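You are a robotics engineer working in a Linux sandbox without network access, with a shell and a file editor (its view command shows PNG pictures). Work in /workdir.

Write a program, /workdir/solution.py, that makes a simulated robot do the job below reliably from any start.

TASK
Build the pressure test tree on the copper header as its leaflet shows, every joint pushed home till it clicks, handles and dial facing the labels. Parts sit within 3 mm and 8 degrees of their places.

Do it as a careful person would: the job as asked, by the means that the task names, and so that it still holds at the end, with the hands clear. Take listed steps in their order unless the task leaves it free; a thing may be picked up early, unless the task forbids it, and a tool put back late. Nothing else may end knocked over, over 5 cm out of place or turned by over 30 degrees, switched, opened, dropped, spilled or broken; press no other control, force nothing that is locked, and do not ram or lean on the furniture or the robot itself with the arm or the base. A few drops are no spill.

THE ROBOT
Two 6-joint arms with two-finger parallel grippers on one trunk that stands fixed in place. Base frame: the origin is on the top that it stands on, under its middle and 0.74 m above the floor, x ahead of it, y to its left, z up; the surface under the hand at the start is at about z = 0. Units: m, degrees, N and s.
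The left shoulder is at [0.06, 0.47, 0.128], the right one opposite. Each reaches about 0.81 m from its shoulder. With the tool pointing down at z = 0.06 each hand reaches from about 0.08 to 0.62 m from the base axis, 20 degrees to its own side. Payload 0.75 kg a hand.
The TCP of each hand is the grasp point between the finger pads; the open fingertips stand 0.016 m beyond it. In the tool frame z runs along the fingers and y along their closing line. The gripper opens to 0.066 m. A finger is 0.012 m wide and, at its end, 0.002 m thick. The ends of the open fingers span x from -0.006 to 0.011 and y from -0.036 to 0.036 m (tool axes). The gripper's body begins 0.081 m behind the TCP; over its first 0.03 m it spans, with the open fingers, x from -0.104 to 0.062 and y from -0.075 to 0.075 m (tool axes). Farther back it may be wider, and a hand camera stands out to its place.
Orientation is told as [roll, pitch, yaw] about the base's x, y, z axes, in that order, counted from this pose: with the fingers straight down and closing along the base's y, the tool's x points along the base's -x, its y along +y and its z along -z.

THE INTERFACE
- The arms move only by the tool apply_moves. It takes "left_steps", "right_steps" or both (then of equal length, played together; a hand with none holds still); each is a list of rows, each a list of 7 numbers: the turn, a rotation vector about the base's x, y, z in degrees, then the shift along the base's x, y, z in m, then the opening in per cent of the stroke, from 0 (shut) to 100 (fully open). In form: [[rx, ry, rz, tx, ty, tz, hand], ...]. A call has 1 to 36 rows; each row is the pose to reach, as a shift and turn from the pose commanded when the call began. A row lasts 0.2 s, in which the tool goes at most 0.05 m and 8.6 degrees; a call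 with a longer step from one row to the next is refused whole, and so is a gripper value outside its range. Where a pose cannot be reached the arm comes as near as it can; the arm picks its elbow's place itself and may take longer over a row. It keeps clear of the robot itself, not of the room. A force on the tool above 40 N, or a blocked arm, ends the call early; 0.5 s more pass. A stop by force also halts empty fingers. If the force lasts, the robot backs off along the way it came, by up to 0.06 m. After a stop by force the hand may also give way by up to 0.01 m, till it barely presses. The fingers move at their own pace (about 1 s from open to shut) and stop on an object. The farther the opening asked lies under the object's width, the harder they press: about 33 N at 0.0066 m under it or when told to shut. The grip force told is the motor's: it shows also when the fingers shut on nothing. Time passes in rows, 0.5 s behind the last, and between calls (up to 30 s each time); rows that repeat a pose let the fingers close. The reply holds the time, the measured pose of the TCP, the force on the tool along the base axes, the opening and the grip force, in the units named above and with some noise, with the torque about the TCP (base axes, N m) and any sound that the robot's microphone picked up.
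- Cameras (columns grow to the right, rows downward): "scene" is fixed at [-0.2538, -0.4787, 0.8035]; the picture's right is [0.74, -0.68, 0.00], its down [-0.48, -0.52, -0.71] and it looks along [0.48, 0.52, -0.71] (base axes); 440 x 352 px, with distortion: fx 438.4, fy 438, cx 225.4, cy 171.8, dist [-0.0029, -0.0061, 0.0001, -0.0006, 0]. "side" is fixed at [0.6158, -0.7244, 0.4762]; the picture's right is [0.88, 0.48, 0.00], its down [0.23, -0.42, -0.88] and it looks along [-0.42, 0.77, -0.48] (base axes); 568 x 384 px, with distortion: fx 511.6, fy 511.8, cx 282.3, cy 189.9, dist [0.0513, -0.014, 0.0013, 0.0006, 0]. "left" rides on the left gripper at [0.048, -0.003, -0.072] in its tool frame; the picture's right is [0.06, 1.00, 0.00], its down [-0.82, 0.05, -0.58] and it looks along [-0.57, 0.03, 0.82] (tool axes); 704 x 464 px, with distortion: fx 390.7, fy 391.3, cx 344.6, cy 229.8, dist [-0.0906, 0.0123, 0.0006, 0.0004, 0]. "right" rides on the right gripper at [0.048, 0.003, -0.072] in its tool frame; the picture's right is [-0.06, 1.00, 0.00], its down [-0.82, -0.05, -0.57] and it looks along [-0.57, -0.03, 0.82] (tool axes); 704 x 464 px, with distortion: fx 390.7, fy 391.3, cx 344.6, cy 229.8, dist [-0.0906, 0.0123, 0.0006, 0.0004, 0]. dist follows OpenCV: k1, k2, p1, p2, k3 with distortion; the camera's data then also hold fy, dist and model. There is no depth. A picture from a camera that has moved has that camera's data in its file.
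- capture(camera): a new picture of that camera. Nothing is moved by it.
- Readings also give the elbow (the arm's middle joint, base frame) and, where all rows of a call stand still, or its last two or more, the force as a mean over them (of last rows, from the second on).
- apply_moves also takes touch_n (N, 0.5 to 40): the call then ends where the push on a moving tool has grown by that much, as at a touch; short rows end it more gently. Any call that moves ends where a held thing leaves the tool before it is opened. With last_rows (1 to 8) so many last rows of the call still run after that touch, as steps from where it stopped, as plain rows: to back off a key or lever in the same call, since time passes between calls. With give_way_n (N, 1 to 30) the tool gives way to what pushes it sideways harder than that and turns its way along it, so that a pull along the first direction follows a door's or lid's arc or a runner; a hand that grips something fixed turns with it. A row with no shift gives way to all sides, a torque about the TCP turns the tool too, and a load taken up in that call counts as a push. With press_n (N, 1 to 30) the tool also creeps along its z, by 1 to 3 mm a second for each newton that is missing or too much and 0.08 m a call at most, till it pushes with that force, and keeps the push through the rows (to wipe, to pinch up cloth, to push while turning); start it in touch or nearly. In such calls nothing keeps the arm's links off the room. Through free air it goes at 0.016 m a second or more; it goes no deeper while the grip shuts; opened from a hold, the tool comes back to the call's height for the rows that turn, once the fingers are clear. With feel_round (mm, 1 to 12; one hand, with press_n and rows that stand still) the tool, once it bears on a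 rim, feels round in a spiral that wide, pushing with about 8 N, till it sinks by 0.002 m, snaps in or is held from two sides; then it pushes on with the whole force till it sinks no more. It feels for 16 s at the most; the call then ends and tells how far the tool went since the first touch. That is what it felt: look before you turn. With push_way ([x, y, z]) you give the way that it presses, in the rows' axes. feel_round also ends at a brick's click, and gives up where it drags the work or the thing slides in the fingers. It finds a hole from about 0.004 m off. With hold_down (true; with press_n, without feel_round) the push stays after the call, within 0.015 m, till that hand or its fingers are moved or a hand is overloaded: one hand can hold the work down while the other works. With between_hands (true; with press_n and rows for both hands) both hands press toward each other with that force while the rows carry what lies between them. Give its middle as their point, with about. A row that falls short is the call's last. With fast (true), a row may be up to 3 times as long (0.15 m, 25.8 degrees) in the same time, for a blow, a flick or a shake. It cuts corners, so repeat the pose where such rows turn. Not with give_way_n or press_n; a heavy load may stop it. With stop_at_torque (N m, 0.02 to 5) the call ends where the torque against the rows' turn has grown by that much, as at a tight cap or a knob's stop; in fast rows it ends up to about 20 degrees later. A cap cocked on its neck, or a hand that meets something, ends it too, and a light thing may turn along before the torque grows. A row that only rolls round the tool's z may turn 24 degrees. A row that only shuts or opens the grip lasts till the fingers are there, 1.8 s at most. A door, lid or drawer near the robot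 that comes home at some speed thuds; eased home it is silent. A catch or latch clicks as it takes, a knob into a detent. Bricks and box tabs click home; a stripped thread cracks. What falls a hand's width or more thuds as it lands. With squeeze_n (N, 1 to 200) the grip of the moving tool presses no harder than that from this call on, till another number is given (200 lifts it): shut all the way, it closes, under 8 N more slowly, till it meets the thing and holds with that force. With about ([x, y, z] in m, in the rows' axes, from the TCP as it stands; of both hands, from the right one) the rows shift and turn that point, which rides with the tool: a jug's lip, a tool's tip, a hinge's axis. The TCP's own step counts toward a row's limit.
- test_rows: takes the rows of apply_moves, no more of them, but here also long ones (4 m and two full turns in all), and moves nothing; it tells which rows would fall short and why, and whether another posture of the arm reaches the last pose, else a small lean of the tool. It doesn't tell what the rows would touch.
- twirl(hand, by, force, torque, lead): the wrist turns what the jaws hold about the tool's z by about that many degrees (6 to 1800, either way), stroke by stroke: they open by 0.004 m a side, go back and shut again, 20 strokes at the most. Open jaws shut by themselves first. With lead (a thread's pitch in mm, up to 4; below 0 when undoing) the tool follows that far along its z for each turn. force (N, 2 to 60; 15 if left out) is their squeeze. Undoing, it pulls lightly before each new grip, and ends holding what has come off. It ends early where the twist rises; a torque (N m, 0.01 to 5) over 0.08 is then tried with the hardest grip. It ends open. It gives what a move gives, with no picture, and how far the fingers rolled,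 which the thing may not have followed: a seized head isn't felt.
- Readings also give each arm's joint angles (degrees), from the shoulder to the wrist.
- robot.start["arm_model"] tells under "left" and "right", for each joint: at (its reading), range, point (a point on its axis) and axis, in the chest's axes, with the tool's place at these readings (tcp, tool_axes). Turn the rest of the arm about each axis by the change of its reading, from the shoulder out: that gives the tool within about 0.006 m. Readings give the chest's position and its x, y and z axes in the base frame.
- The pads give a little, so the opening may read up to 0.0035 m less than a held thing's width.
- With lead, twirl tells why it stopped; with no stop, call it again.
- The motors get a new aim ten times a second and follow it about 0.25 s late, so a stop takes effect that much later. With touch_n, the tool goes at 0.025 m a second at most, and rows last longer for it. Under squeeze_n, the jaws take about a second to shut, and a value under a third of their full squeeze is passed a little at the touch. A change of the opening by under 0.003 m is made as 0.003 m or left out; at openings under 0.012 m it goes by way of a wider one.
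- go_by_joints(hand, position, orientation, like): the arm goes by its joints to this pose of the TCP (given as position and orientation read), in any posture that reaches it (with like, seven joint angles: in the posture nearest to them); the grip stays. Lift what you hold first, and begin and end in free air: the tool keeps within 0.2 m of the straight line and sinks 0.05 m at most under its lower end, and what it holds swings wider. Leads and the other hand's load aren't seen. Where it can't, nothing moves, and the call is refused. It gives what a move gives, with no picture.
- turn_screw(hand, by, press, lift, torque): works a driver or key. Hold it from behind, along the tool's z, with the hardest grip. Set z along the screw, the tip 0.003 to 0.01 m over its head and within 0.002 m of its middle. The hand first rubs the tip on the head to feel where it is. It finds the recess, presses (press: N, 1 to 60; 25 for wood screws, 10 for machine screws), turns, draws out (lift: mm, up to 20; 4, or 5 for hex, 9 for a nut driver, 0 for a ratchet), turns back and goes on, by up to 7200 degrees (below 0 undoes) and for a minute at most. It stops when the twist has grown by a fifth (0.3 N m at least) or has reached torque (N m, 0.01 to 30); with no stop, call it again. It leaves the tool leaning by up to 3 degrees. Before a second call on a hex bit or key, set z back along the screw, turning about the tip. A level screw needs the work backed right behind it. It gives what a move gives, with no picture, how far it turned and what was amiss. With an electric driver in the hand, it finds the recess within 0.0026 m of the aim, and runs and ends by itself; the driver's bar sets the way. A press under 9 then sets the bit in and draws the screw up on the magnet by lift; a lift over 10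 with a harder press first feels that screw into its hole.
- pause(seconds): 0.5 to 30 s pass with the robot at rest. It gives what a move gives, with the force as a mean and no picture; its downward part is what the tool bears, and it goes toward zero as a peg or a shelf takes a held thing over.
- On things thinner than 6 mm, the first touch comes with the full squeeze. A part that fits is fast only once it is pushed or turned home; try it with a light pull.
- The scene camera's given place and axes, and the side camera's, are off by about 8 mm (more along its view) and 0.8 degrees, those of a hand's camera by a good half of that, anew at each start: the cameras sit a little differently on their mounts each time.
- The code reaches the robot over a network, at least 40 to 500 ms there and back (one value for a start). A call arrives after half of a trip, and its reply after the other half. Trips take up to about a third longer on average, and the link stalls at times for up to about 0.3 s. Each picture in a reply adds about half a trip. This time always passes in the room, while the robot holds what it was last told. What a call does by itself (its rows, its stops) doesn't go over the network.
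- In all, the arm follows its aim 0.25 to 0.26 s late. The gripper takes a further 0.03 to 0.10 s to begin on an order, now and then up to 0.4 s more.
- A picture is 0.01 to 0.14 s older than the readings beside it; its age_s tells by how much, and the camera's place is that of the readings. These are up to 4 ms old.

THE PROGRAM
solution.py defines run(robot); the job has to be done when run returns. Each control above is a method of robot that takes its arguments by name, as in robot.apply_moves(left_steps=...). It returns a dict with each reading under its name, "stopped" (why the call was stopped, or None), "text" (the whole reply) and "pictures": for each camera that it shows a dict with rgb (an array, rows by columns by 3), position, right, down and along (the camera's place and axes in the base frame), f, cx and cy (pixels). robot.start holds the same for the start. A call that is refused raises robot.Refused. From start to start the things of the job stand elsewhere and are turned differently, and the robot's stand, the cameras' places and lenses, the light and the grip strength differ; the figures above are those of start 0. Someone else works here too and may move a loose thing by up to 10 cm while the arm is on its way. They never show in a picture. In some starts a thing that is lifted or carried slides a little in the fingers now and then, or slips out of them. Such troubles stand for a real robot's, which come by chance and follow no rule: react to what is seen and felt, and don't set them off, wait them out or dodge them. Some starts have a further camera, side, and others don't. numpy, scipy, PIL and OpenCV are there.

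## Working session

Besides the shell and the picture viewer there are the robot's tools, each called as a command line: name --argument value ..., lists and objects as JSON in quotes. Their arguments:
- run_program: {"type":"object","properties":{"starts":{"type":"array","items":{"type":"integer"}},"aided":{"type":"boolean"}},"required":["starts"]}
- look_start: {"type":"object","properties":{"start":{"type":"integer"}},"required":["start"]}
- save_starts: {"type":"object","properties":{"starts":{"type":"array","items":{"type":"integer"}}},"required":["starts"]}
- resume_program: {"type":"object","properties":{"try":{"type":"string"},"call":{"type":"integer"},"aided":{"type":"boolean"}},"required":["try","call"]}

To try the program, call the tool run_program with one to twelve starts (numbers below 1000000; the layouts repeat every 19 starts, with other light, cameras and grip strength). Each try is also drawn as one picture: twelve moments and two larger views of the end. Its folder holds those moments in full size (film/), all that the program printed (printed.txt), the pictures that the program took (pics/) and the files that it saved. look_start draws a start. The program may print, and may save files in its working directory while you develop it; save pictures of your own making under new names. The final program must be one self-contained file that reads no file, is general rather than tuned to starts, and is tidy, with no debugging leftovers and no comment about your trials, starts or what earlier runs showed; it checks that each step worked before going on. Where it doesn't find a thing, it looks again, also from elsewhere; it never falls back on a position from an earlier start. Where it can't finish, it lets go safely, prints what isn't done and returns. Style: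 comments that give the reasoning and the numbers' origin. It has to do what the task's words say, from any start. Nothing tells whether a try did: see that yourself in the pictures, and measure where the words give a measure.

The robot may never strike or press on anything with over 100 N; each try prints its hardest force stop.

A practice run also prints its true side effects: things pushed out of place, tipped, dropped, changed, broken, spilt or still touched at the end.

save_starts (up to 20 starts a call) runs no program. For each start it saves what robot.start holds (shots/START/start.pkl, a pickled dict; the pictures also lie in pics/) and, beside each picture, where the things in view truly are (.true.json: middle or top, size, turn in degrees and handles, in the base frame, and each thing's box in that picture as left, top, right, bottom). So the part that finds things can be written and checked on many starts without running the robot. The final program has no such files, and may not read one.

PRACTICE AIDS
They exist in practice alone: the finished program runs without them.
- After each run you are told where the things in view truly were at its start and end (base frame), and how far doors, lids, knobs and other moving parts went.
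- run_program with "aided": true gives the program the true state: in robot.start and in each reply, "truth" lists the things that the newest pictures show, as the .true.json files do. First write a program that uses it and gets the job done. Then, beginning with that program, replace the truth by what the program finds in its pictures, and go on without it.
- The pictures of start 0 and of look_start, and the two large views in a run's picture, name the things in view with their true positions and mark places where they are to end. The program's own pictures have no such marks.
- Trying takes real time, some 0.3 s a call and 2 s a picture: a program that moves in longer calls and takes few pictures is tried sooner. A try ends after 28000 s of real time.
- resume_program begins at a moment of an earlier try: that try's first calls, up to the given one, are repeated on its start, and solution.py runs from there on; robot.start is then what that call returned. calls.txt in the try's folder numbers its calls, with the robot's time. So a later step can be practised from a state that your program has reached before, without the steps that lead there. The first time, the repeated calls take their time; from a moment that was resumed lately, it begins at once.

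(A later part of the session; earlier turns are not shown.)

```bash
cd /workdir && cat dev/src/40_arm.py dev/src/50_calibrate.py
```

```text
# ------------------------------------------------------------------------------------------------------------- arms

STROKE = 66 * MM
EMPTY = 5 * MM                                      # the thinnest hold on any part is 9.7 mm wide
FINGERTIP = np.array([4, 0, 16]) * MM               # the middle of the shut fingers' end, in the tool's axes
STIFFNESS = np.array([45, 240, 180, 40, 55, 12])    # N m / rad of the joints, from the force read against deflection


class Stuck(Exception):
    """The job cannot go on."""


class Link:
    """The robot, its latest readings, and whether the joint at hand has been heard to click."""

    def __init__(self, robot):
        self.robot, self.readings, self.clicked = robot, robot.start, False

    def call(self, control, **arguments):
        """Tells why the call was stopped or refused, if it was."""
        try:
            self.readings = getattr(self.robot, control)(**arguments)
        except self.robot.Refused as reason:
            return f"refused: {reason}"
        self.clicked |= any(sound in str(self.readings.get("heard")) for sound in ("snap", "click"))
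        return self.readings["stopped"]


def camera_pose(picture):
    pose = shift(*picture["position"])
    pose[:3, :3] = Rotation.from_matrix(np.transpose([picture[a] for a in ("right", "down", "along")])).as_matrix()
    return pose


class Arm:
    """Joints are always told as they read. Tool poses are true ones: the calibrated offsets lie between the two."""

    def __init__(self, link, hand):
        self.link, self.hand = link, hand
        picture = link.readings["pictures"][hand]
        self.lens = Lens(picture)
        self.told_mount = self.seen_mount = self.mount = inv(self.read_pose) @ camera_pose(picture)
        self.offsets = np.zeros(6)
        self.asked_opening = self.opening
        self.blind = None
        self.woods = []                             # the bench's tone in each of its pictures

    def reading(self, name):
        return np.array(self.link.readings[f"{self.hand}_{name}"], dtype=float)

    @property
    def read_pose(self):
        pose = shift(*self.reading("position"))
        pose[:3, :3] = Rotation.from_euler("xyz", self.reading("orientation") * DEG).as_matrix()
        return pose @ FINGERS_DOWN

    @property
    def joints(self):
        return backward(self.hand, self.read_pose)

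    @property
    def tool(self):
        return self.tool_at(self.joints)

    @property
    def opening(self):
        return float(self.reading("opening"))

    @property
    def holding(self):
        return self.asked_opening == 0 and self.opening > EMPTY

    @property
    def load(self):
        """The upward force on the tool."""
        return self.reading("wrist_force")[Z]

    def tool_at(self, joints):
        return forward(self.hand, joints + self.offsets)[0]

    def joints_for(self, tool):
        return backward(self.hand, tool) - self.offsets

    def look(self, close=True):
        picture = self.link.robot.capture(camera=self.hand)["pictures"][self.hand]
        joints = backward(self.hand, camera_pose(picture) @ inv(self.told_mount))
        return View(self, picture, joints, self.opening, close)

    def mind_fingers(self, view):
        """Notes which pixels the open fingers hide, with a border."""
        self.blind = cv2.dilate(view.hidden([]).astype("u1"), np.ones((15, 15), "u1")) > 0

    def in_sight(self, seen):
        """Whether points in the camera's axes are well inside its picture and not behind the open fingers."""
        pixels = self.lens.project(seen)
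        index = np.clip(pixels, 0, self.lens.size - 1).astype(int) // 2
        return (seen[..., Z] > 0.04) & self.lens.shows(pixels, 20) & ~self.blind[index[..., 1], index[..., 0]]

    def play(self, steps, **options):
        """Plays turns and shifts as rows; tells why the call was stopped, if it was."""
        percent = float(np.clip(100 * self.asked_opening / STROKE, 0, 100))
        rows = [[*map(float, np.r_[step[:3] / DEG, step[3:]]), percent] for step in steps]
        stopped = self.link.call("apply_moves", **{f"{self.hand}_steps": rows}, **options)
        if stopped and "left the tool" in stopped:  # the opening shows the loss only once the fingers have shut
            self.link.call("pause", seconds=1)
        elif "out of reach" in self.link.readings["text"]:      # this ends a call too, but is not told as a stop
            return "out of reach"
        return stopped

    def ramp(self, step, **options):
        """One straight step, in rows of 15 mm and 5 degrees at most, and a row in which the arm catches up."""
        n = min(2 + int(max(norm(step[:3]) / (5 * DEG), norm(step[3:]) / (15 * MM))), 35)
        return self.play(np.outer(np.r_[1:n + 1, n] / n, step), **options)

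    def set_opening(self, opening):
        if opening != self.asked_opening or abs(self.opening - opening) > 3 * MM:
            self.asked_opening = opening
            self.play(np.zeros((1, 6)))

    def way_to(self, tool):
        """Steps are counted from the pose read, not the one commanded: the arm's sag then drops out."""
        return travel(self.read_pose, forward(self.hand, self.joints_for(tool))[0])

    def follow(self, path, pace):
        """Runs along closely spaced joints, in rows of at most pace (m) and 6 degrees; tells whether it arrived."""
        poses = forward(self.hand, path)[0]
        steps = travel(poses[:-1], poses[1:])
        rows = np.r_[0, np.cumsum(np.max([norm(steps[:, :3], axis=1) / (6 * DEG), norm(steps[:, 3:], axis=1) / pace,
                                          abs(np.diff(path, axis=0)).max(1) / (9 * DEG)], 0))]
        marks = np.linspace(0, rows[-1], int(rows[-1]) + 2)
        poses = forward(self.hand, np.stack([np.interp(marks, rows, joint) for joint in path.T], 1))[0]
        for k in range(0, len(poses) - 1, 36):
            stretch = poses[k + 1:k + 37]
            stopped = self.play(travel(poses[k], stretch))
            astray = travel(stretch[-1], self.read_pose)
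            if stopped or norm(astray[:3]) > 6 * DEG or norm(astray[3:]) > 35 * MM:     # more than any change of sag
                return False
        return True

    def close_in(self, tool, way, stations, tries=5, watch=True):
        """Comes to a pose along a direction, by stops at these distances before it (mm), correcting at each.

        The shoulder has 1.3 degrees of friction play, so the tool is never sent back the way it came. Each move also
        scatters by about 1 mm, so only part of a small sideways error is taken out at a time.
        """
        for distance in [*stations, *[0] * tries]:
            step = self.way_to(shift(*(-distance * MM * way)) @ tool)
            ahead = step[3:] @ way
            step[3:] -= ahead * way
            if distance == 0 and ahead < 1.2 * MM:
                return None
            if norm(step[3:]) < 3 * MM:
                step *= 0.7
            step[3:] += max(ahead, 0) * way
            stopped = self.ramp(step)
            if stopped:
                return stopped
            if watch and self.reading("wrist_force") @ way < -12:
                return "touch"
        return None

    def step_for(self, force, point):
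        """The step of the command that lets the soft joints bear this force at a point without the tool moving."""
        joints = self.joints
        slopes = travel(forward(self.hand, joints)[0], forward(self.hand, joints + 1e-6 * np.eye(6))[0]) / 1e-6
        return -(slopes @ np.r_[np.cross(point - self.tool[:3, 3], force), force] / STIFFNESS) @ slopes

    def push_down(self, spot, axis, extra):
        """Pushes down with a spot of the tool, 3 N harder at each step, and tells whether something clicked.

        Pushed by a plain downward command, the soft arm also pushes sideways, and a joint then binds and takes twice
        the force. So each step is reckoned through the joints' stiffness, and steers the spot onto the joint's axis.
        Calls end at a reading of 40 N, friction included; from just under that, a last step adds the extra force.
        """
        total = np.zeros(6)
        log = []  # DEV
        for _ in range(40):
            force, point = self.reading("wrist_force"), carry(self.tool, [spot])[0]
            last = force[Z] > 35
            step = self.step_for(np.r_[-0.35 * force[:2], 3 + last * extra], point)
            step[3:5] += np.clip(0.4 * (axis - point)[:2], -1.5 * MM, 1.5 * MM)
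            stopped = self.play(np.outer([1, 1, 1] if last else [0.5, 1, 1], step))
            total = 0 * total if stopped else total + step      # after a stop the command is at the pose reached
            log.append([*self.reading("wrist_force").round(), *((carry(self.tool, [spot])[0] - axis) / MM).round(1)])  # DEV
            if stopped or last or self.link.clicked:
                break
        note("pushed", self.link.clicked, " ".join("(%.0f %.0f %.0f|%.1f %.1f %.1f)" % tuple(row) for row in log[::-1][::2][:6][::-1]))
        self.ramp(-total)
        return self.link.clicked


# ------------------------------------------------------------------------------------------------------- clearances

def box_points(xs, ys, zs, step):
    return np.c_[tuple(grid(*(np.linspace(*span, 2 + int(np.ptp(span) / step)) for span in (xs, ys, zs))))] * MM


# The gripper's body in the tool's axes, from pictures that the other hand took: rails, motor, the two cameras with
# their struts. Wrist and arm are balls.
BODY = np.concatenate([box_points((-22, 22), (-75, 75), (-104, -68), 23),
                       box_points((-38, 30), (-22, 22), (-135, -84), 35),
                       box_points((-106, -58), (-21, 21), (-137, -92), 27),
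                       box_points((40, 62), (-11, 11), (-94, -72), 23),
                       np.array([[-115, -21, -124], [-115, 21, -124]]) * MM])
WRIST_RADIUS = 38 * MM
SHOULDER_ROOM = 168 * MM                            # the robot brings the middle of a hand no nearer to its shoulder


def finger_points(opening):
    z = np.array([16, 11, 5, -2, -10, -20, -32, -45, -60])[:, None, None, None]
    depth = 16 - z
    x = -0.9 - 0.365 * depth + np.array([0, 0.5, 1])[:, None, None] * (9.9 + 0.563 * depth + 7 * (z < -40))
    y = opening / MM / 2 + np.concatenate([0.1 * depth, np.minimum(1.9 + 0.43 * depth, 29)], -2)
    return np.stack(np.broadcast_arrays(x, y * np.array([-1, 1]), z), -1).reshape(-1, 3) * MM


# Columns of a table of clearances, with the least that will do for a hand at work and what is ample. Fingers may
# nudge a loose part. The body keeps above all that may lie flat on the bench unseen.
TIPS_BENCH, TIPS_FIXED, TIPS_LOOSE, BODY_BENCH, BODY_THINGS, LOAD, SLACK = range(7)
LEAST = np.array([2 * MM, 1 * MM, -4 * MM, 38 * MM, 9 * MM, 6 * MM, 3 * DEG])
AMPLE = np.array([5 * MM, 7 * MM, 5 * MM, 55 * MM, 30 * MM, 20 * MM, 16 * DEG])


def slack(joints):
    return np.minimum(joints - JOINT_RANGE[0], JOINT_RANGE[1] - joints).min(-1)


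def clearances(arm, joints, opening, things, load=None):
    """For each row of joints, how far fingers, body and load (points in the tool's axes) keep from the things.

    things: shape, pose, whether it is loose, and a margin to keep from it.
    """
    tool, elbow = forward(arm.hand, joints + arm.offsets)
    wrist = tool[:, :3, 3] - HAND * tool[:, :3, Z]
    forearm = [wrist + share * (elbow - wrist) for share in (0, 0.15, 0.3, 0.5, 0.75, 1)]
    groups = [(carry(tool, finger_points(opening)), 0, TIPS_FIXED, TIPS_BENCH),
              (carry(tool, BODY), 0, BODY_THINGS, BODY_BENCH),
              (np.stack([wrist + 40 * MM * tool[:, :3, Z], *forearm], 1), WRIST_RADIUS, BODY_THINGS, BODY_BENCH)]
    if load is not None:
        groups.append((carry(tool, load), 0, LOAD, LOAD))
    table = np.ones((len(joints), len(LEAST)))
    table[:, SLACK] = slack(joints)
    table[:, BODY_THINGS] = norm((tool[:, :3, 3] + wrist) / 2 - SHOULDER[arm.hand][:3, 3], axis=1) - SHOULDER_ROOM
    for points, radius, column, bench in groups:
        table[:, bench] = np.minimum(table[:, bench], points[..., Z].min(1) - radius)
        low, high = points.min(1) - radius, points.max(1) + radius
        for shape, pose, loose, margin in things:
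            bounds, reach = carry(pose, shape.bounds), margin + 35 * MM     # from farther off, a thing has no say
            near = np.flatnonzero(((low < bounds.max(0) + reach) & (high > bounds.min(0) - reach)).all(1))
            if len(near):
                local = (points[near].reshape(-1, 3) - pose[:3, 3]) @ pose[:3, :3]
                distance = shape.distance(local).reshape(len(near), -1).min(1) - radius - margin
                into = TIPS_LOOSE if loose and column == TIPS_FIXED else column
                table[near, into] = np.minimum(table[near, into], distance)
    return table


def strain(table):
    """0 where all clearances are ample, 1 more for each that is at its least, and infinite beyond that."""
    want = np.maximum(AMPLE - table, 0) / (AMPLE - LEAST)
    return np.where((want > 1).any(-1), np.inf, (want ** 2).sum(-1))


def find_path(arm, goal, things, load, random):
    """Closely spaced joint values from where the arm is to the goal, or None.

    The way leads over three stops, at which the shoulder may have lifted the arm and the wrist may turn early or late.
    It should widen its clearance from that of its two ends to 30 mm. Where none does, the best is bent by chance
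    till it does, or at least keeps what the ends have.
    """
    def judge(stops):
        stops = [start, *np.clip(stops, *JOINT_RANGE), goal]
        path = np.concatenate([np.linspace(a, b, 2 + int(abs(b - a).max() / (1.5 * DEG)))
                               for a, b in zip(stops, stops[1:])])
        table = clearances(arm, path, arm.opening, things, load)
        table[:, BODY_BENCH] -= 25 * MM
        spare_reach = (UPPER_ARM + FOREARM) * (1 - np.cos((path[:, 2] - CRANK) / 2))
        room = np.minimum(table[:, :SLACK].min(1), spare_reach)
        gone = np.r_[0, np.cumsum(norm(np.diff(arm.tool_at(path)[:, :3, 3], axis=0), axis=1))]
        wanted = np.minimum(np.minimum(room[0] + 0.2 * gone, room[-1] + 0.2 * (gone[-1] - gone)), 30 * MM) - 3 * MM
        lack = np.maximum(wanted - room, 0)
        return lack.max() and lack.max() + lack.mean() + 0.005 * gone[-1], stops[1:-1], path, room

    start, lift, best = arm.joints, np.eye(6)[1] * DEG, (np.inf,)
    middles = [(start + goal) / 2, np.r_[start[:3], goal[3:]], np.r_[goal[:3], start[3:]]]
    ways = [[start - a * lift, middle - (a + b) / 2 * lift, goal - b * lift]
            for middle in middles for a, b in sorted(product((0, 7, 15, 28), repeat=2), key=sum)]
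    for k in range(450):
        bend = random.normal(0, 12 * DEG, (3, 6)) * (random.random((3, 6)) < 0.25)
        best = min(best, judge(ways[k] if k < len(ways) else best[1] + bend), key=first)
        lack, _, path, room = best
        if not lack or k > 150 and room.min() > min(room[0], room[-1], 18 * MM) - 4 * MM:
            return path
    return None


# ------------------------------------------------------------------------------------------------------ calibration

def fit_in_camera(view, shape, guess, turns, shifts, reaches):
    """Fits a pose in the camera's own axes, behind the fingers; this does not lean on the arm's readings."""
    fingers = (view.fingers, inv(view.arm.mount))
    return fit_outline([view], shape, guess, trust(guess, turns, shifts), reaches=reaches,
                       staging=lambda pose: [(shape, pose), fingers])


def measure_mount(arm, views):
    """Finds the camera's true place on the hand from the fingers' outlines; tells whether both fingers were found.

    It may be off by 20 mm, which is more than one fit bridges, so fits begin at several places.
    """
    fingers, best = views[0].fingers, (0, None)
    for ahead, aside in product((0, -10, 10, -20, 20), (0, -8, 8)):
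        guess = shift(aside * MM, 0, ahead * MM) @ inv(arm.told_mount)
        pose, _, found, _ = fit_outline(views, fingers, guess, trust(guess, 0.3 * DEG, 5 * MM),
                                        reaches=(40, 30, 20, 12, 8, 5, 3, 3), staging=lambda pose: [(fingers, pose)])
        best = max(best, (found, pose), key=first)
        if found > 0.6:
            break
    if best[0] > 0.5:
        arm.seen_mount = arm.mount = inv(best[1])
        arm.mind_fingers(views[0])
    return best[0] > 0.5


def patches(view, material):
    mask = cv2.morphologyEx((view.material_maps()[material] > 127).astype("u1"), cv2.MORPH_CLOSE, np.ones((5, 5), "u1"))
    _, _, stats, middles = cv2.connectedComponentsWithStats(mask)
    return 2 * middles[1:][stats[1:, cv2.CC_STAT_AREA] >= 25]


def sight_header(view, expected=None):
    """Measures the header in a picture, starting from its expected pose or from a red and a blue label."""
    guesses, to_camera = [], inv(view.camera)
    if expected is not None:
        guesses.append((to_camera @ expected, 2 * DEG, 8 * MM, (10, 8, 5, 3, 3)))
    elif len(patches(view, RED)) and len(patches(view, BLUE)):
        labels = (view.on_level(patches(view, colour), LABEL_MIDDLE[1] * MM) for colour in (RED, BLUE))
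        for red, blue in product(*labels):
            if abs(norm(red - blue) - SOCKET_SPACING * MM) < 20 * MM:
                pose = (shift(*(red + blue)[:2] / 2) @ turn(Z, np.arctan2(*(red - blue)[1::-1]) - np.pi / 2)
                        @ shift(-LABEL_MIDDLE[0] * MM, -SOCKET_SPACING / 2 * MM))
                guesses.append((to_camera @ pose, 3.5 * DEG, 15 * MM, (16, 12, 10, 8, 5, 3, 3)))
    view.header, most = None, 200                   # outline points that must be found
    for guess in guesses:
        pose, known, found, length = fit_in_camera(view, HEADER, *guess)
        if found > 0.5 and found * length > most:
            view.header, most = (pose, known), found * length


def calibrate(arms, views):
    """Finds each arm's joint offsets and camera mount, and the one level header that all pictures show.

    Constant offsets explain the pose error to 0.3 mm. Gives the header's pose and the views that agree with it.
    """
    views = [view for view in views if view.header]
    seen = np.array([view.header[0] for view in views])
    floor = np.diag([0.06 * DEG] * 3 + [0.2 * MM] * 3) ** 2
    whiten = np.array([np.linalg.cholesky(inv(inv(view.header[1] + np.eye(6)) + floor)).T for view in views])
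    joints = np.array([view.joints for view in views])
    own = [np.array([view.arm is arm for view in views]) for arm in arms]

    def misses(x):
        cameras, beliefs = np.zeros_like(seen), []
        for arm, mine, (offsets, twist) in zip(arms, own, x[3:].reshape(-1, 2, 6)):
            arm.offsets, arm.mount = offsets, nudge(arm.seen_mount, twist)
            cameras[mine] = arm.tool_at(joints[mine]) @ arm.mount
            beliefs += [offsets / (2.5 * DEG),
                        gap(inv(arm.seen_mount), inv(arm.mount)) / np.repeat([0.25 * DEG, 0.5 * MM], 3)]
        header = shift(*x[:2]) @ turn(Z, x[2])
        return np.r_[(whiten @ gap(seen, inv(cameras) @ header)[..., None]).ravel(), np.concatenate(beliefs)]

    rough = np.array([view.camera for view in views]) @ seen
    x = np.r_[np.median(rough[:, :2, 3], 0), np.angle((rough[:, X, X] + 1j * rough[:, Y, X]).sum()),
              np.concatenate([np.r_[arm.offsets, np.zeros(6)] for arm in arms])]
    x = least_squares(misses, x, x_scale=0.01, loss="soft_l1", max_nfev=40).x
    agree = norm(misses(x)[:6 * len(views)].reshape(-1, 6), axis=1) < 10
    return shift(*x[:2]) @ turn(Z, x[2]), [view for view, good in zip(views, agree) if good]
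```

```bash
cd /workdir && cat dev/src/60_search.py dev/src/65_plan.py
```

```text
# ----------------------------------------------------------------------------------------------------------- search

MAP_CORNER, MAP_STEP, MAP_SIZE = np.array([0, -0.6]), 3 * MM, (210, 420)
MAP_PLACES = np.c_[np.c_[tuple(grid(*map(np.arange, MAP_SIZE)))] * MAP_STEP + MAP_CORNER, np.zeros(np.prod(MAP_SIZE))]


def top_view(views, height, material):
    """The bench from above: the chance of a material at a height. A top at that height shows in all pictures and a
    side face only in some, so the lower third of the pictures decides."""
    places = MAP_PLACES + [0, 0, height]
    layers = np.full((len(views), len(places)), np.inf, "f4")
    for layer, view in zip(layers, views):
        shown = view.shows(places, 0.5)
        columns, rows = view.lens.project(carry(inv(view.camera), places[shown])).round().astype(int).T
        layer[shown] = material((tone(view.light[rows, columns]) - view.wood)[:, 0])
    count = np.isfinite(layers).sum(0)
    return np.where(count, np.sort(layers, 0)[count // 3, np.arange(len(places))], 0).reshape(MAP_SIZE)


# Both go by warmth beside the bench's: pine has 0.25, brass and copper over 0.6, paper -0.5.
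def pine(warmth):
    return np.interp(warmth, [-0.1, 0.3, 0.5, 0.7], [0, 1, 1, 0.5])


def paper(warmth):
    return np.interp(warmth, [-0.35, -0.15], [1, 0])


def find_border(top, corners, heading, skew):
    """The level pose at which a top view has its material to the left of a line of corners (mm) and not to the right,
    and how far that holds (0 to 1)."""
    corners = np.c_[corners, np.zeros(len(corners))] * MM
    probes = []
    for a, b in zip(corners, corners[1:]):
        left, n = np.cross([0, 0, 1], b - a) / norm(b - a), int(norm(b - a) / (25 * MM)) + 1
        line = a + np.outer((np.arange(n) + 0.5) / n, b - a)
        probes.append(line[:, None] + np.outer([14, 6, 2, -2, -6, -14], left) * MM)
    probes, best = np.concatenate(probes).reshape(-1, 3), shift(0.3, 0.03) @ turn(Z, heading)
    for spans, counts in (((0.26, 0.5, skew), (87, 167, 5)), ((8 * MM, 8 * MM, skew / 2), (17, 17, 17))):
        x, y, yaw = grid(*(np.unique(np.linspace(-span, span, n)) for span, n in zip(spans, counts)))
        poses, scores = shift(x, y) @ best @ turn(Z, yaw), []
        for some in np.array_split(poses, 20):
            cells = ((carry(some, probes)[..., 1::-1] - MAP_CORNER[::-1]) / MAP_STEP).astype("f4")
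            values = cv2.remap(top, cells, None, cv2.INTER_LINEAR).reshape(len(some), -1, 2, 3).mean((1, 3))
            scores.append(values[:, 0] - values[:, 1])
        scores = np.concatenate(scores)
        best = poses[scores.argmax()]
    return best, scores.max()


def rectangle(shape):
    (x0, y0, _), (x1, y1, _) = shape.bounds[[0, -1]] / MM
    return [(x0, y0), (x1, y0), (x1, y1), (x0, y1), (x0, y0)]


def probe(view, maps, materials, wanted, seen):
    """For each row of points in the camera's axes, the share that shows one of the materials (or, unwanted, none).

    A third of the unwanted points may show it, as those that lie before or behind the part do.
    """
    index = np.clip(view.lens.project(seen) + 1, 0, view.lens.size - 1).astype(int) // 2
    share = sum(maps[material][index[..., 1], index[..., 0]].mean(-1) for material in materials) / 255
    return share if wanted else np.minimum(1.5 * (1 - share), 1)


def guess_poses(view, maps, part):
    """The likeliest poses of a part in one picture, with their scores.

    Each way in which it can rest is tried at every heading, wherever the colour of its first probes shows.
    """
    (colour,), keys, _ = part.probes[0]
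    rows, columns = np.nonzero(cv2.blur(maps[colour], (2, 2)) > 127)
    if not len(rows):
        return []
    to_camera, kept = inv(view.camera), []
    for rests in part.kind.rests:
        found = []
        for rest in rests:
            turned = turn(Z, around(12)) @ rest
            key = carry(turned, keys).mean(1)
            seeds = view.on_level(2 * np.c_[columns, rows], key[0, Z])
            seeds = seeds[(norm(seeds - view.camera[:3, 3], axis=1) < 0.45) & (seeds[:, X] < 0.6)]
            seeds = seeds[np.unique((seeds[:, :2] // (4 * MM)) @ [1000, 1], return_index=True)[1]]
            seed, yaw = grid(np.arange(len(seeds)), np.arange(len(turned)))
            scores, seen = np.ones(len(seed)), carry(to_camera, seeds).astype("f4")
            for materials, points, wanted in part.probes[::-1]:
                offsets = ((carry(turned, points) - key[:, None]) @ to_camera[:3, :3].T).astype("f4")
                share = probe(view, maps, materials, wanted, seen[seed, None] + offsets[yaw])
                seed, yaw, scores = (a[share > 0.2] for a in (seed, yaw, scores * abs(share) ** (1 / len(part.probes))))
            found += [(scores[i], shift(*(seeds[seed[i]] - key[yaw[i]])) @ turned[yaw[i]])
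                      for i in np.argsort(-scores)[:300]]
        found.sort(key=lambda guess: -guess[0])
        for _ in range(5):
            if found and found[0][0] > 0.35:
                kept.append(found[0])
                again = part.alike(np.array([pose for _, pose in found]), found[0][1])
                found = [guess for guess, same in zip(found, again) if not same]
    return kept


def propped(part, pose, view):
    """The pose, and those that look the same in this picture but lie on or lean against something."""
    middle = part.middle(pose)
    ray = view.camera[:3, 3] - middle
    rise, tilt = grid(np.array([0, 6, 12, 19, 27, 36]) * MM, np.array([0, -15, 15, -30, 30]) * DEG)
    tilts = shift(0 * tilt)
    tilts[:, :3, :3] = Rotation.from_rotvec(np.outer(tilt, np.cross(pose[:3, Z], UP))).as_matrix()
    return shift(*(middle + np.outer(rise, ray / ray[Z])).T) @ tilts @ shift(*-middle) @ pose


def rank_guesses(part, views, maps):
    """Guesses (pose and picture) from all pictures, first those that the other pictures bear out."""
    guesses = [(score, pose, view) for view, own in zip(views, maps) for score, pose in guess_poses(view, own, part)]
    if not guesses:
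        return []
    poses, total, count = np.array([propped(part, *guess[1:]) for guess in guesses]), 0, 1
    for view, own in zip(views, maps):
        shares = [probe(view, own, materials, wanted, carry(inv(view.camera) @ poses, points))
                  for materials, points, wanted in part.probes]
        shown = view.shows(part.middle(poses[:, :1]))
        total, count = total + shown * abs(np.prod(shares, 0)) ** (1 / len(shares)), count + shown
    ranks = np.array([guess[:1] for guess in guesses]) * (0.2 + total / count)
    ranks[:, 1:] *= 0.85                            # most things lie flat on the bench
    return [(poses[i, ranks[i].argmax()], guesses[i][2]) for i in np.argsort(-ranks.max(1))]


def views_of(point, views, given, count):
    """The given view, and others that show the point from directions as different as may be."""
    def direction(view):
        return (point - view.camera[:3, 3]) / norm(point - view.camera[:3, 3])

    showing, chosen = [view for view in views if view.shows(point) and view is not given], [given]
    while showing and len(chosen) < count:
        apart = [min(norm(direction(view) - direction(other)) for other in chosen)
                 - 2 * norm(point - view.camera[:3, 3]) for view in showing]
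        chosen.append(showing.pop(int(np.argmax(apart))))
    return chosen


def match(views, shape, pose, others):
    """How well the colours in the pictures suit the shape at this pose, and how much of it they show."""
    matches, shares = np.transpose([view.colour_match(view.staged([(shape, pose), *others])) for view in views])
    return matches @ shares / (shares.sum() + 1e-9), shares.sum()


def rests_freely(part, pose, others):
    """Whether a part could be there: on or near the bench, and not inside anything. The block has holes for pipes."""
    skin = carry(pose, part.shape.skin)
    standing = part.kind is PIPE and pose[Z, Z] > 0.9
    return -5 * MM < skin[:, Z].min() < 70 * MM and all(
        shape.distance(carry(inv(at), skin)).min() > -(3 if shape is LEAFLET else 7) * MM
        for shape, at in others if not (standing and shape is PIPE_BLOCK))


def mark_down(views, pose):
    """A pipe's pose, told with the end as its lower that has the dark depth mark near it."""
    dips = np.zeros(2)
    for view, end in product(views, (0, 1)):
        to_camera = inv(view.camera) @ (pose @ PIPE.end_for_end if end else pose)
        eye = inv(to_camera)[:2, 3]
        line = np.c_[np.tile(8 * MM * eye / norm(eye), (33, 1)), (JOINT_DEPTH + np.linspace(-6, 6, 33)) * MM]
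        if view.shows(carry(pose, on_axis(15, 57))).all():
            brightness = tone(view.sample(view.lens.project(carry(to_camera, line))[None])[0])[:, 2]
            dips[end] += (np.minimum(brightness[:-12], brightness[12:]) - brightness[6:-6]).max()
    return pose @ PIPE.end_for_end if dips[1] > dips[0] else pose


def find_part(part, views, maps, others, enough, hints=()):
    """The part's pose, or None. A guess from one picture counts only as far as outline and colours fit in several."""
    def fit(some, start):
        return fit_outline(some, part.shape, start, trust(start, 9 * DEG, 6 * MM, part.kind.middle), others)

    best, tried = None, []
    hinted = [(pose, view) for pose in hints for view in [view for view in views if view.shows(part.middle(pose))][:1]]
    for guess, view in hinted + rank_guesses(part, views, maps):
        if len(tried) >= 40 or enough > 0.65:
            break
        if sum(part.alike(guess, other) for other in tried) >= 2:
            continue
        tried.append(guess)
        pose, _, found, _ = fit([view], guess)
        if found < 0.4:
            continue
        several = views_of(part.middle(pose), views, view, 4)
        pose, _, found, _ = fit(several, pose)
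        colours, shown = match(several, part.shape, pose, others)
        score = found * np.sqrt(colours) * min(1, shown / 1.5)
        if score > enough and rests_freely(part, pose, others):
            best, enough = pose, score
    return mark_down(views, best) if best is not None and part.kind is PIPE and abs(best[Z, Z]) < 0.9 else best


# --------------------------------------------------------------------------------------------------------- planning

STAND_OFF = 60 * MM                                 # a hand comes and goes this far along its fingers
LIFT = 45 * MM                                      # a part is lifted this far, which also clears its socket by 25 mm
SIGHT_LINE = np.array([-0.5, 0, 0.866])             # from the camera to the pads, in the tool's axes
GRIP_SPOT = 3 * MM                                  # the middle of the pads lies at this x in the tool


def flattened(pose):
    """A gauge that seems to lie nearly flat does so: its bright bezel blends with the bench, which feigns a lean."""
    up, middle = pose[:3, X] * np.sign(pose[Z, X]), carry(pose, [UP * GAUGE.middle])[0]
    if up[Z] < np.cos(12 * DEG) or middle[Z] > 16 * MM:
        return pose
    return nudge(shift(*middle[:2], 11 * MM), np.r_[np.cross(up, UP), 0, 0, 0]) @ shift(*-middle) @ pose


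def grasps(part, pose, leans):
    """Tool poses in the part's frame, with width, opening and dislike. At no lean the tool points down the axis."""
    found, down = [], np.arctan2(-pose[Z, Y], -pose[Z, X])
    for height, width, dislike, *headings in part.kind.holds:
        headings = headings[0] if headings else down + around(15)
        heading, lean, flip, depth, spare = grid(headings, np.multiply(leans, DEG), (0, 1),
                                                 np.array([5, 9, 13]) * MM, np.array([8, 15]) * MM)
        tool = shift(z=height * MM) @ pointing(heading, lean, flip) @ shift(-GRIP_SPOT, 0, depth - FINGERTIP[Z])
        # Shallow grips may squeeze a round part out, and tight openings may land on it. Held along its axis, a part
        # touches only the very tips and can rock between them. Seen end on, it hides how it leans.
        dislike = (dislike + 0.6 * ((13 * MM - depth) / (8 * MM)) ** 2 + 0.9 * (spare < 10 * MM)
                   + 0.3 * np.cos(lean) ** 2 + 0.6 * (tool[:, Z, :3] @ SIGHT_LINE) ** 4)
        found.append((tool, np.full(len(tool), width * MM), np.minimum(width * MM + spare, STROKE), dislike))
    return [np.concatenate(column) for column in zip(*found)]


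def fits_fingers(part, tools, widths, openings):
    """Whether the fingers can come, and shut though 2 mm astray, without meeting a handle, shoulder or the like."""
    skin, fits = carry(inv(tools), part.shape.skin), np.ones(len(tools), bool)
    astray = np.array([[2, 0, -2], [-2, 0, -2]]) * MM
    coming = np.outer([0, 12, 24, 36], UP) * MM
    for values, shifts, least in ((widths, astray, -1.4 * MM), (openings, coming, 2.5 * MM)):
        for value in np.unique(values):
            points = skin[values == value][:, None] + shifts[:, None]
            distance = finger_shape(round(value / MM, 1)).distance(points.reshape(-1, 3))
            fits[values == value] &= distance.reshape(len(points), -1).min(1) > least
    return fits & (skin[..., Z].min(1) > BODY[:, Z].max() + 8 * MM)


def with_ways(tools, back=STAND_OFF, lift=LIFT):
    """Each tool pose, followed by those on the way back along the fingers and on the way up."""
    return np.stack([tools, tools @ shift(z=-back / 4), tools @ shift(z=-back), shift(z=lift) @ tools], 1)


def joint_strain(arm, tools):
    """The strain that the joints' ranges alone put on each row of tool poses; a wrist must not flip within a row."""
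    joints = arm.joints_for(tools)
    table = np.tile(AMPLE, (len(tools), 1))
    table[:, SLACK] = np.where(abs(np.diff(joints, axis=1)).max((1, 2)) < 45 * DEG, slack(joints).min(1), 0)
    return strain(table)


def room_strain(arm, tools, openings, things):
    """The strain that the bench and the things add to that."""
    joints, openings = arm.joints_for(tools), np.broadcast_to(openings, len(tools))
    table = np.zeros((len(tools), len(LEAST)))
    for opening in np.unique(openings):
        rows = clearances(arm, joints[openings == opening].reshape(-1, 6), opening, things)
        table[openings == opening] = rows.reshape(-1, tools.shape[1], len(LEAST)).min(1)
    table[:, SLACK] = AMPLE[SLACK]
    return strain(table)


def seat_strain(arm, tools, widths, openings, things):
    """The same at a socket, which the fingers must also clear while they are shut on the part."""
    return np.maximum(room_strain(arm, tools[:, :1], widths, things), room_strain(arm, tools, openings, things))


def cheapest(costs, more, most=3000):
    """The least total, and its index, of known costs and further ones that are slow to reckon."""
    order = np.argsort(costs)[:min(most, np.isfinite(costs).sum())]
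    best = np.inf, None
    for batch in np.array_split(order, len(order) // 100 + 1):
        if not len(batch) or costs[batch[0]] > best[0] - 0.05:
            break
        totals = costs[batch] + more(batch)
        if totals.min() < best[0]:
            best = totals.min(), batch[totals.argmin()]
    return best


def shun(part, tools):
    """An added cost for tool poses like those that have failed, so that something else gets tried."""
    steps = [travel(tool, tools) / np.repeat([30 * DEG, 15 * MM], 3) for tool in part.missed]
    return sum(1.5 * np.exp(-(step ** 2).sum(1)) for step in steps)


def seat_choices(part, place):
    """Poses of a part in its socket, and their dislike: a keyed part that is set in askew must be turned later."""
    yaws = around(15)
    return shift(z=part.kind.play) @ place @ turn(Z, yaws), part.kind.keyed * (yaws != 0) * (1.2 + abs(yaws) / np.pi)


class Pick:
    def __init__(self, arm, cost, pose, grasp, width, opening):
        self.arm, self.cost, self.pose, self.grasp, self.width, self.opening = arm, cost, pose, grasp, width, opening


def possible_picks(arm, part, pose, leans, things):
    """The grasps with which the arm can take the part where it is, with width, opening and cost."""
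    tools, widths, openings, costs = grasps(part, pose, leans)
    from_above = -(pose @ tools)[:, Z, Z] > (-0.1 if abs(pose[Z, Z]) > 0.7 else 0.4)    # level will do if it stands
    costs = costs + shun(part, pose @ tools) + np.where(from_above, 0, np.inf)
    for test in (lambda i: joint_strain(arm, with_ways(pose @ tools[i])),
                 lambda i: np.where(carry(pose @ tools[i], [FINGERTIP])[:, 0, Z] > LEAST[TIPS_BENCH], 0, np.inf),
                 lambda i: room_strain(arm, with_ways(pose @ tools[i])[:, :2], openings[i], things),
                 lambda i: np.where(fits_fingers(part, tools[i], widths[i], openings[i]), 0, np.inf)):
        left = np.flatnonzero(np.isfinite(costs))
        for batch in np.array_split(left, len(left) // 400 + 1) if len(left) else ():
            costs[batch] += test(batch)
    left = np.argsort(costs)[:min(np.isfinite(costs).sum(), 600)]
    return tools[left], widths[left], openings[left], costs[left]


def plan_pick(arm, part, pose, place, things):
    """The best pick from which the part can go straight into its place, and the best of any; each may be None."""
    direct, any_pick = [], []
    for told in [pose, pose @ part.kind.end_for_end] if part.either_end and pose[Z, Z] < 0.9 else [pose]:
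        tools, widths, openings, costs = possible_picks(arm, part, told, range(0, 181, 15), things)
        if not len(costs):
            continue
        best = (costs + 2 * (1 + (told @ tools)[:, Z, Z])).argmin()     # upright tools can lay it down most freely
        any_pick.append(Pick(arm, costs[best], told, tools[best], widths[best], openings[best]))
        seats, dislikes = seat_choices(part, place)
        i, j = grid(np.arange(len(tools)), np.arange(len(seats)))
        ways = with_ways(seats[j] @ tools[i])
        cost, k = cheapest(costs[i] + dislikes[j] + joint_strain(arm, ways),
                           lambda k: seat_strain(arm, ways[k], widths[i[k]], openings[i[k]], things))
        if k is not None:
            direct.append(Pick(arm, cost, told, tools[i[k]], widths[i[k]], openings[i[k]]))
    return best_of(direct), best_of(any_pick)


def best_of(picks):
    return min(filter(None, picks), key=lambda pick: pick.cost, default=None)


def plan_seat(arm, part, held, opening, place, things):
    """The best pose in its socket for a part that lies so in the hand, or None."""
    seats, dislikes = seat_choices(part, place)
    ways = with_ways(seats @ inv(held))
    swing = abs(arm.joints_for(ways[:, -1]) - arm.joints).max(1)
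    _, k = cheapest(dislikes + 0.15 * swing + joint_strain(arm, ways),
                    lambda k: seat_strain(arm, ways[k], arm.opening, opening, things))
    return None if k is None else seats[k]


def plan_twist(arm, part, pose, angle, things):
    """The best pick for turning a seated part by the angle or a share of it, and the angle that it allows."""
    leans = (0, 10, 20, 30, 45, 60) + (75, 90) * part.home          # by then, another part may stand on it
    tools, widths, openings, costs = possible_picks(arm, part, pose, leans, things)
    if not len(costs):
        return None, 0
    angles = np.array([angle * share for share in (1, 0.75, 0.5, 0.3)] + [(angle - 2 * np.pi * np.sign(angle)) * share
                                                                          for share in (1, 0.7, 0.5)])
    angles = angles[(abs(angles) < 200 * DEG) & (abs(wrap(angle - angles)) < abs(angle))]
    i, j = grid(np.arange(len(tools)), np.arange(len(angles)))
    arc = pose @ turn(Z, np.outer(angles[j], np.linspace(0, 1, 9))) @ tools[i, None]
    ways = np.concatenate([arc, arc[:, -1:] @ shift(z=-STAND_OFF)], 1)
    rest = abs(wrap(angle - angles))
    cost, k = cheapest(costs[i] + (2 * (rest > DEG) + rest + 0.1 * abs(angles))[j] + joint_strain(arm, ways),
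                       lambda k: room_strain(arm, ways[k], openings[i[k]], things))
    if k is None:
        return None, 0
    return Pick(arm, cost, pose, tools[i[k]], widths[i[k]], openings[i[k]]), angles[j[k]]


def plan_touch(arm, part, point, stroke, things):
    """The cost of the best pose from which the shut fingertips, set on a point, can make a stroke; and that pose."""
    heading, lean, roll = grid(around(30), np.array([0, 8, 16, 24, 32, 45]) * DEG, around(30))
    tools = shift(*point) @ pointing(heading, lean) @ turn(Z, roll) @ shift(*-FINGERTIP)
    ways = with_ways(tools)
    ways[:, 1] = shift(*stroke) @ tools
    costs = (lean / (25 * DEG)) ** 2 + 0.1 * abs(arm.joints_for(tools)[:, 5]) + shun(part, tools)
    cost, k = cheapest(costs + joint_strain(arm, ways), lambda k: room_strain(arm, ways[k], 0, things))
    return cost, None if k is None else tools[k]


def rest_choices(arm, part, held, opening, things, random):
    """Poses on free spots of the bench in which the arm can let the part go: a mixed lot, the easier ones first."""
    spots = BENCH[(BENCH[:, X] > 0.1) & (BENCH[:, X] < 0.47)][::3]
    room = np.min([shape.distance(carry(inv(pose), spots * [1, 1, 0] + [0, 0, 10 * MM])) - margin
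                   for shape, pose, _, margin in things], 0)
    spots = spots[room > 62 * MM]
    rests = np.array([rest for rests in part.kind.rests if rests is not STANDING for rest in rests])
    if not part.kind.keyed:
        rests = rests @ turn(Z, around(20))
    rests = rests[np.argsort((rests @ inv(held))[:, Z, Z])[:1]]
    tips = carry(rests @ inv(held), finger_points(opening))[..., Z].min()
    spot, yaw = grid(np.arange(len(spots)), around(30))
    poses = shift(*spots[spot, :2].T, max(2 * MM, 3 * MM - tips)) @ turn(Z, yaw) @ rests
    ways = with_ways(poses @ inv(held))
    costs = joint_strain(arm, ways) + 3 * norm(spots[spot] - arm.tool[:3, 3], axis=1) + random.random(len(ways))
    order = np.argsort(costs)[:min(np.isfinite(costs).sum(), 600)]
    if not len(order):
        return poses[order]
    costs = costs[order] + room_strain(arm, ways[order], opening, things)
    return poses[order[np.argsort(costs)[:np.isfinite(costs).sum()]]]
```

```bash
cd /workdir && cat dev/src/70_job.py
```

```text
# -------------------------------------------------------------------------------------------------------- the bench

# Where the bench has not been surveyed, the hands keep over all that can stand on it (pipes: 72 mm), and before a
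# leaflet that is taken to run along its whole far side, from 0.4 m on. Both reach from y = 0 to the right.
UNSEEN_PARTS = Shape(300).box((-200, 800), (-1800, 0), (-10, 85), WOOD)
UNSEEN_LEAFLET = Shape(300).hull([(400 + x, y, z) for x, z in ((0, 0), LEAFLET_TOP, (400, 0), (400, LEAFLET_TOP[1]))
                                  for y in (-1800, 0)], WHITE)
# The bench ends at stud walls. The left one is 0.63 m from the header, and no nearer than the left arm's foot allows.
SIDE_WALL = Shape(300).box((-400, 900), (0, 200), (0, 900), WOOD)
BACK_WALL = Shape(300).box((690, 900), (-900, 900), (0, 900), WOOD)
# To the right lies the next job. Its round trim plate is nearest; this is the room that it takes, from the header.
NEXT_JOB = Shape(20).lathe([(0, 0, STEEL), (87, 0, STEEL), (87, 34, STEEL), (0, 34)], at=(-15, -480, 0)).box(
    (105, 155), (-545, -430), (0, 38), STEEL)
PARKED_ARM = Shape(100).box((-60, 390), (-80, 80), (240, 600), BLACK)
PARKING = {"left": shift(0.27, 0.45, 0.27), "right": shift(0.27, -0.47, 0.27)}
HEADER_MARKS = np.c_[tuple(grid([-48, 0], [-85, -42, 0, 42, 85], [35]))] * MM
BENCH = np.c_[tuple(grid(np.arange(0.05, 0.56, 0.02), np.arange(-0.5, 0.51, 0.02), [0.015]))]


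class Bench:
    """What is known of the bench, and how the arms get about on it and look at it."""

    def __init__(self, robot):
        self.link = Link(robot)
        self.arms = [Arm(self.link, hand) for hand in HANDS]
        self.parts = parts_in_order()
        self.fixtures = {"trunk": (TRUNK, np.eye(4))}
        self.bounds = [(UNSEEN_PARTS, shift(y=0.9)), (UNSEEN_LEAFLET, shift(y=0.9)), (SIDE_WALL, shift(y=0.575)),
                       (BACK_WALL, np.eye(4))]
        self.doubt = 30 * MM                        # how far from its reading a hand may be, till it is calibrated
        self.header = None
        self.random = np.random.default_rng(0)

    def scenery(self, *but):
        """Shapes and poses of all that is known to show in pictures."""
        return [*self.fixtures.values(),
                *((part.shape, part.pose) for part in self.parts if part.pose is not None and part not in but)]

    def obstacles(self, arm, *but):
        parked = (PARKED_ARM, shift(y=PARKING[self.other(arm).hand][Y, 3]))
        loose = [NEXT_JOB, *(part.shape for part in self.parts if not part.seated)]
        known = [(shape, pose, shape in loose, self.doubt + 8 * MM * (shape in (LEAFLET, TRUNK)))
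                 for shape, pose in [*self.scenery(*but), *self.bounds, parked]]
        return known + [(part.shape, part.last_pose, True, 15 * MM) for part in self.parts
                        if part.pose is None and part.about_there and part not in but]

    # ---- getting about

    def other(self, arm):
        return self.arms[self.arms[0] is arm]

    def park(self, arm):
        """Before its own shoulder, out of the other arm's way."""
        joints = arm.joints_for(PARKING[arm.hand] @ FINGERS_DOWN)
        return abs(arm.joints - joints).max() < 8 * DEG or self.move(arm, joints)

    def move(self, arm, goal, load=None, but=()):
        """Takes the arm through free air to these joints; tells whether it got there."""
        path = find_path(arm, goal, self.obstacles(arm, *but), load, self.random)
        return path is not None and arm.follow(path, 30 * MM if load is None else 20 * MM)

    def go(self, arm, goal, **options):
        return self.park(self.other(arm)) and self.move(arm, goal, **options)

    # ---- looking

    def viewpoints(self, arm, points, distances, most_lean):
        """Chance postures in which the arm's camera looks at some of the points, and which of them each one sees."""
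        n, draw = 3000, self.random.uniform
        tool = pointing(draw(-np.pi, np.pi, n), draw(0, most_lean, n)) @ turn(Z, draw(-np.pi, np.pi, n))
        # The fingers leave the upper part of the picture free, so the aim is a little above its middle.
        aimed = carry(tool @ arm.mount, [[0, -0.15, 1]] * draw(*distances, (n, 1, 1)))[:, 0]
        joints = arm.joints_for(shift(*(self.random.choice(points, n) - aimed).T) @ tool)
        joints = joints[slack(joints) > 8 * DEG][:500]
        table = clearances(arm, joints, STROKE, self.obstacles(arm))
        joints = joints[(table[:, :SLACK].min(1) > 20 * MM)
                        & (abs(arm.tool_at(joints)[:, Y, 3] - SHOULDER[arm.hand][Y, 3]) < 0.65)]
        camera = arm.tool_at(joints) @ arm.mount
        seen = carry(inv(camera), points)
        sees = arm.in_sight(seen) & (norm(seen, axis=-1) < 1.2 * distances[1])
        return joints, sees, (camera[:, None, Z, 3] - points[:, Z]) / norm(seen, axis=-1)

    def tour(self, stops):
        """Takes a picture at each of the (arm, joints), the nearest next."""
        views = []
        for arm in self.arms:
            left = [joints for owner, joints in stops if owner is arm]
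            while left:
                joints = left.pop(int(np.argmin(abs(left - arm.joints).max(1))))
                if self.go(arm, joints):
                    arm.set_opening(STROKE)
                    views.append(arm.look(close=False))
        return views

    def survey(self, points, distances=(0.24, 0.33), most=18):
        """Pictures that together show each of the points twice, from at least 45 degrees above."""
        options = [(arm, joints, sees & (steep > 0.7)) for arm in self.arms
                   for joints, sees, steep in zip(*self.viewpoints(arm, points, distances, 45 * DEG))]
        sights, wanted, stops = np.array([option[2] for option in options]), np.full(len(points), 2), []
        while options and len(stops) < most and (sights @ wanted).max() > 0.02 * len(points):
            best = (sights @ wanted).argmax()
            stops.append(options[best][:2])
            wanted = np.maximum(wanted - sights[best], 0)
            sights[best] = False
        return self.tour(stops)

    def look_around(self, arm, points, count):
        """Pictures of the points from postures that differ as much as may be."""
        joints, sees, steep = self.viewpoints(arm, points, (0.19, 0.3), 90 * DEG)
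        joints = joints[(sees.mean(1) >= 0.8) & (steep.min(1) > 0.4)]
        chosen = list(joints[:1])
        while 0 < len(chosen) < count:
            chosen.append(joints[norm((joints[:, None] - chosen) * [2, 2, 2, 1, 1.5, 0.5], axis=2).min(1).argmax()])
        return self.tour([(arm, posture) for posture in chosen])

    def calibrate(self):
        """Surveys the bench, finds the header and calibrates both arms on it. Gives all the pictures."""
        for arm in self.arms:
            arm.set_opening(STROKE)
            arm.mind_fingers(arm.look(close=False))
        views = []
        for _ in range(3):
            views += self.survey(BENCH)
            if all(measure_mount(arm, [view for view in views if view.arm is arm][-6:]) for arm in self.arms):
                for view in views:
                    sight_header(view)
                if any(view.header for view in views):
                    break
        else:
            raise Stuck("the header was not found")
        for _ in range(3):
            header, good = calibrate(self.arms, views)
            short = [arm for arm in self.arms if sum(view.arm is arm for view in good) < 11]
            if not short:
                break
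            for arm in short:
                fresh = self.look_around(arm, carry(header, HEADER_MARKS), 10)
                for view in fresh:
                    sight_header(view)
                views += fresh
            header, _ = calibrate(self.arms, views)
            for view in views:
                sight_header(view, header)
        self.header, good = calibrate(self.arms, views)
        if min(sum(view.arm is arm for view in good) for arm in self.arms) < 6:
            raise Stuck("the arms could not be calibrated")
        self.fixtures["header"], self.doubt = (HEADER, self.header), 0
        return views

    def find_fixtures(self, views):
        """Finds the pipes' block and the peg strip, which are screwed down square to the header, and the leaflet."""
        heading, side = np.arctan2(self.header[Y, X], self.header[X, X]), self.header[Y, 3]
        for name, shape in (("block", PIPE_BLOCK), ("strip", PEG_STRIP)):
            top = top_view(views, shape.hulls[0][2][:, Z].max(), pine)
            for known, pose in self.fixtures.values():
                top[known.distance(carry(inv(pose), MAP_PLACES)).reshape(MAP_SIZE) < 12 * MM] = pine(0)
            pose, contrast = find_border(top, rectangle(shape), heading, 0)
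            if contrast > 0.12:
                self.fixtures[name] = shape, pose
        # Beyond 0.5 m to the header's right stands another job, which is not surveyed.
        self.bounds[0] = UNSEEN_PARTS, shift(y=side - 0.5)
        self.bounds[2] = SIDE_WALL, shift(y=max(0.575, side + 0.62))
        self.bounds.append((NEXT_JOB, self.header))
        half = LEAFLET_WIDTH / 2
        pose, contrast = find_border(top_view(views, 0, paper), [(25, half), (0, half), (0, -half), (25, -half)],
                                     heading, 12 * DEG)
        if contrast > 0.5:
            self.fixtures["leaflet"] = LEAFLET, pose
            self.bounds[1] = UNSEEN_LEAFLET, shift(y=side - 0.48)

    def find_parts(self, views, parts):
        """Seeks the parts, first for clear finds, which then hide what lies behind them, then for weaker ones."""
        for enough in (0.55, 0.35):
            missing = [part for part in parts if part.pose is None]
            maps = [view.material_maps() * ~view.hidden(self.scenery()) for view in views if missing]
            for part in missing:
                hints = [] if part.last_pose is None else [part.last_pose]
                if part.kind is PIPE and "block" in self.fixtures:
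                    hints.extend(self.fixtures["block"][1] @ BLOCK_HOLES)
                part.pose = find_part(part, views, maps, self.scenery(), enough, hints)

    def centre_block(self):
        """Three pipes in a row of its holes tell the block's place better than its faint edges do. The strip, whose
        ends are as faint, is in line with it."""
        pipes = [part.pose[:3, 3] for part in self.parts if part.kind is PIPE and part.pose is not None]
        if "block" in self.fixtures and len(pipes) == 3:
            pose = self.fixtures["block"][1]
            x, y, _ = carry(inv(pose), pipes).T
            if np.ptp(y) < 8 * MM:
                pose = pose @ shift(x.mean(), y.mean() - np.sign(y.mean()) * BLOCK_HOLES[0, Y, 3])
                self.fixtures["block"] = PIPE_BLOCK, pose
                if "strip" in self.fixtures:
                    self.fixtures["strip"] = PEG_STRIP, pose @ shift(y=(inv(pose) @ self.fixtures["strip"][1])[Y, 3])
```

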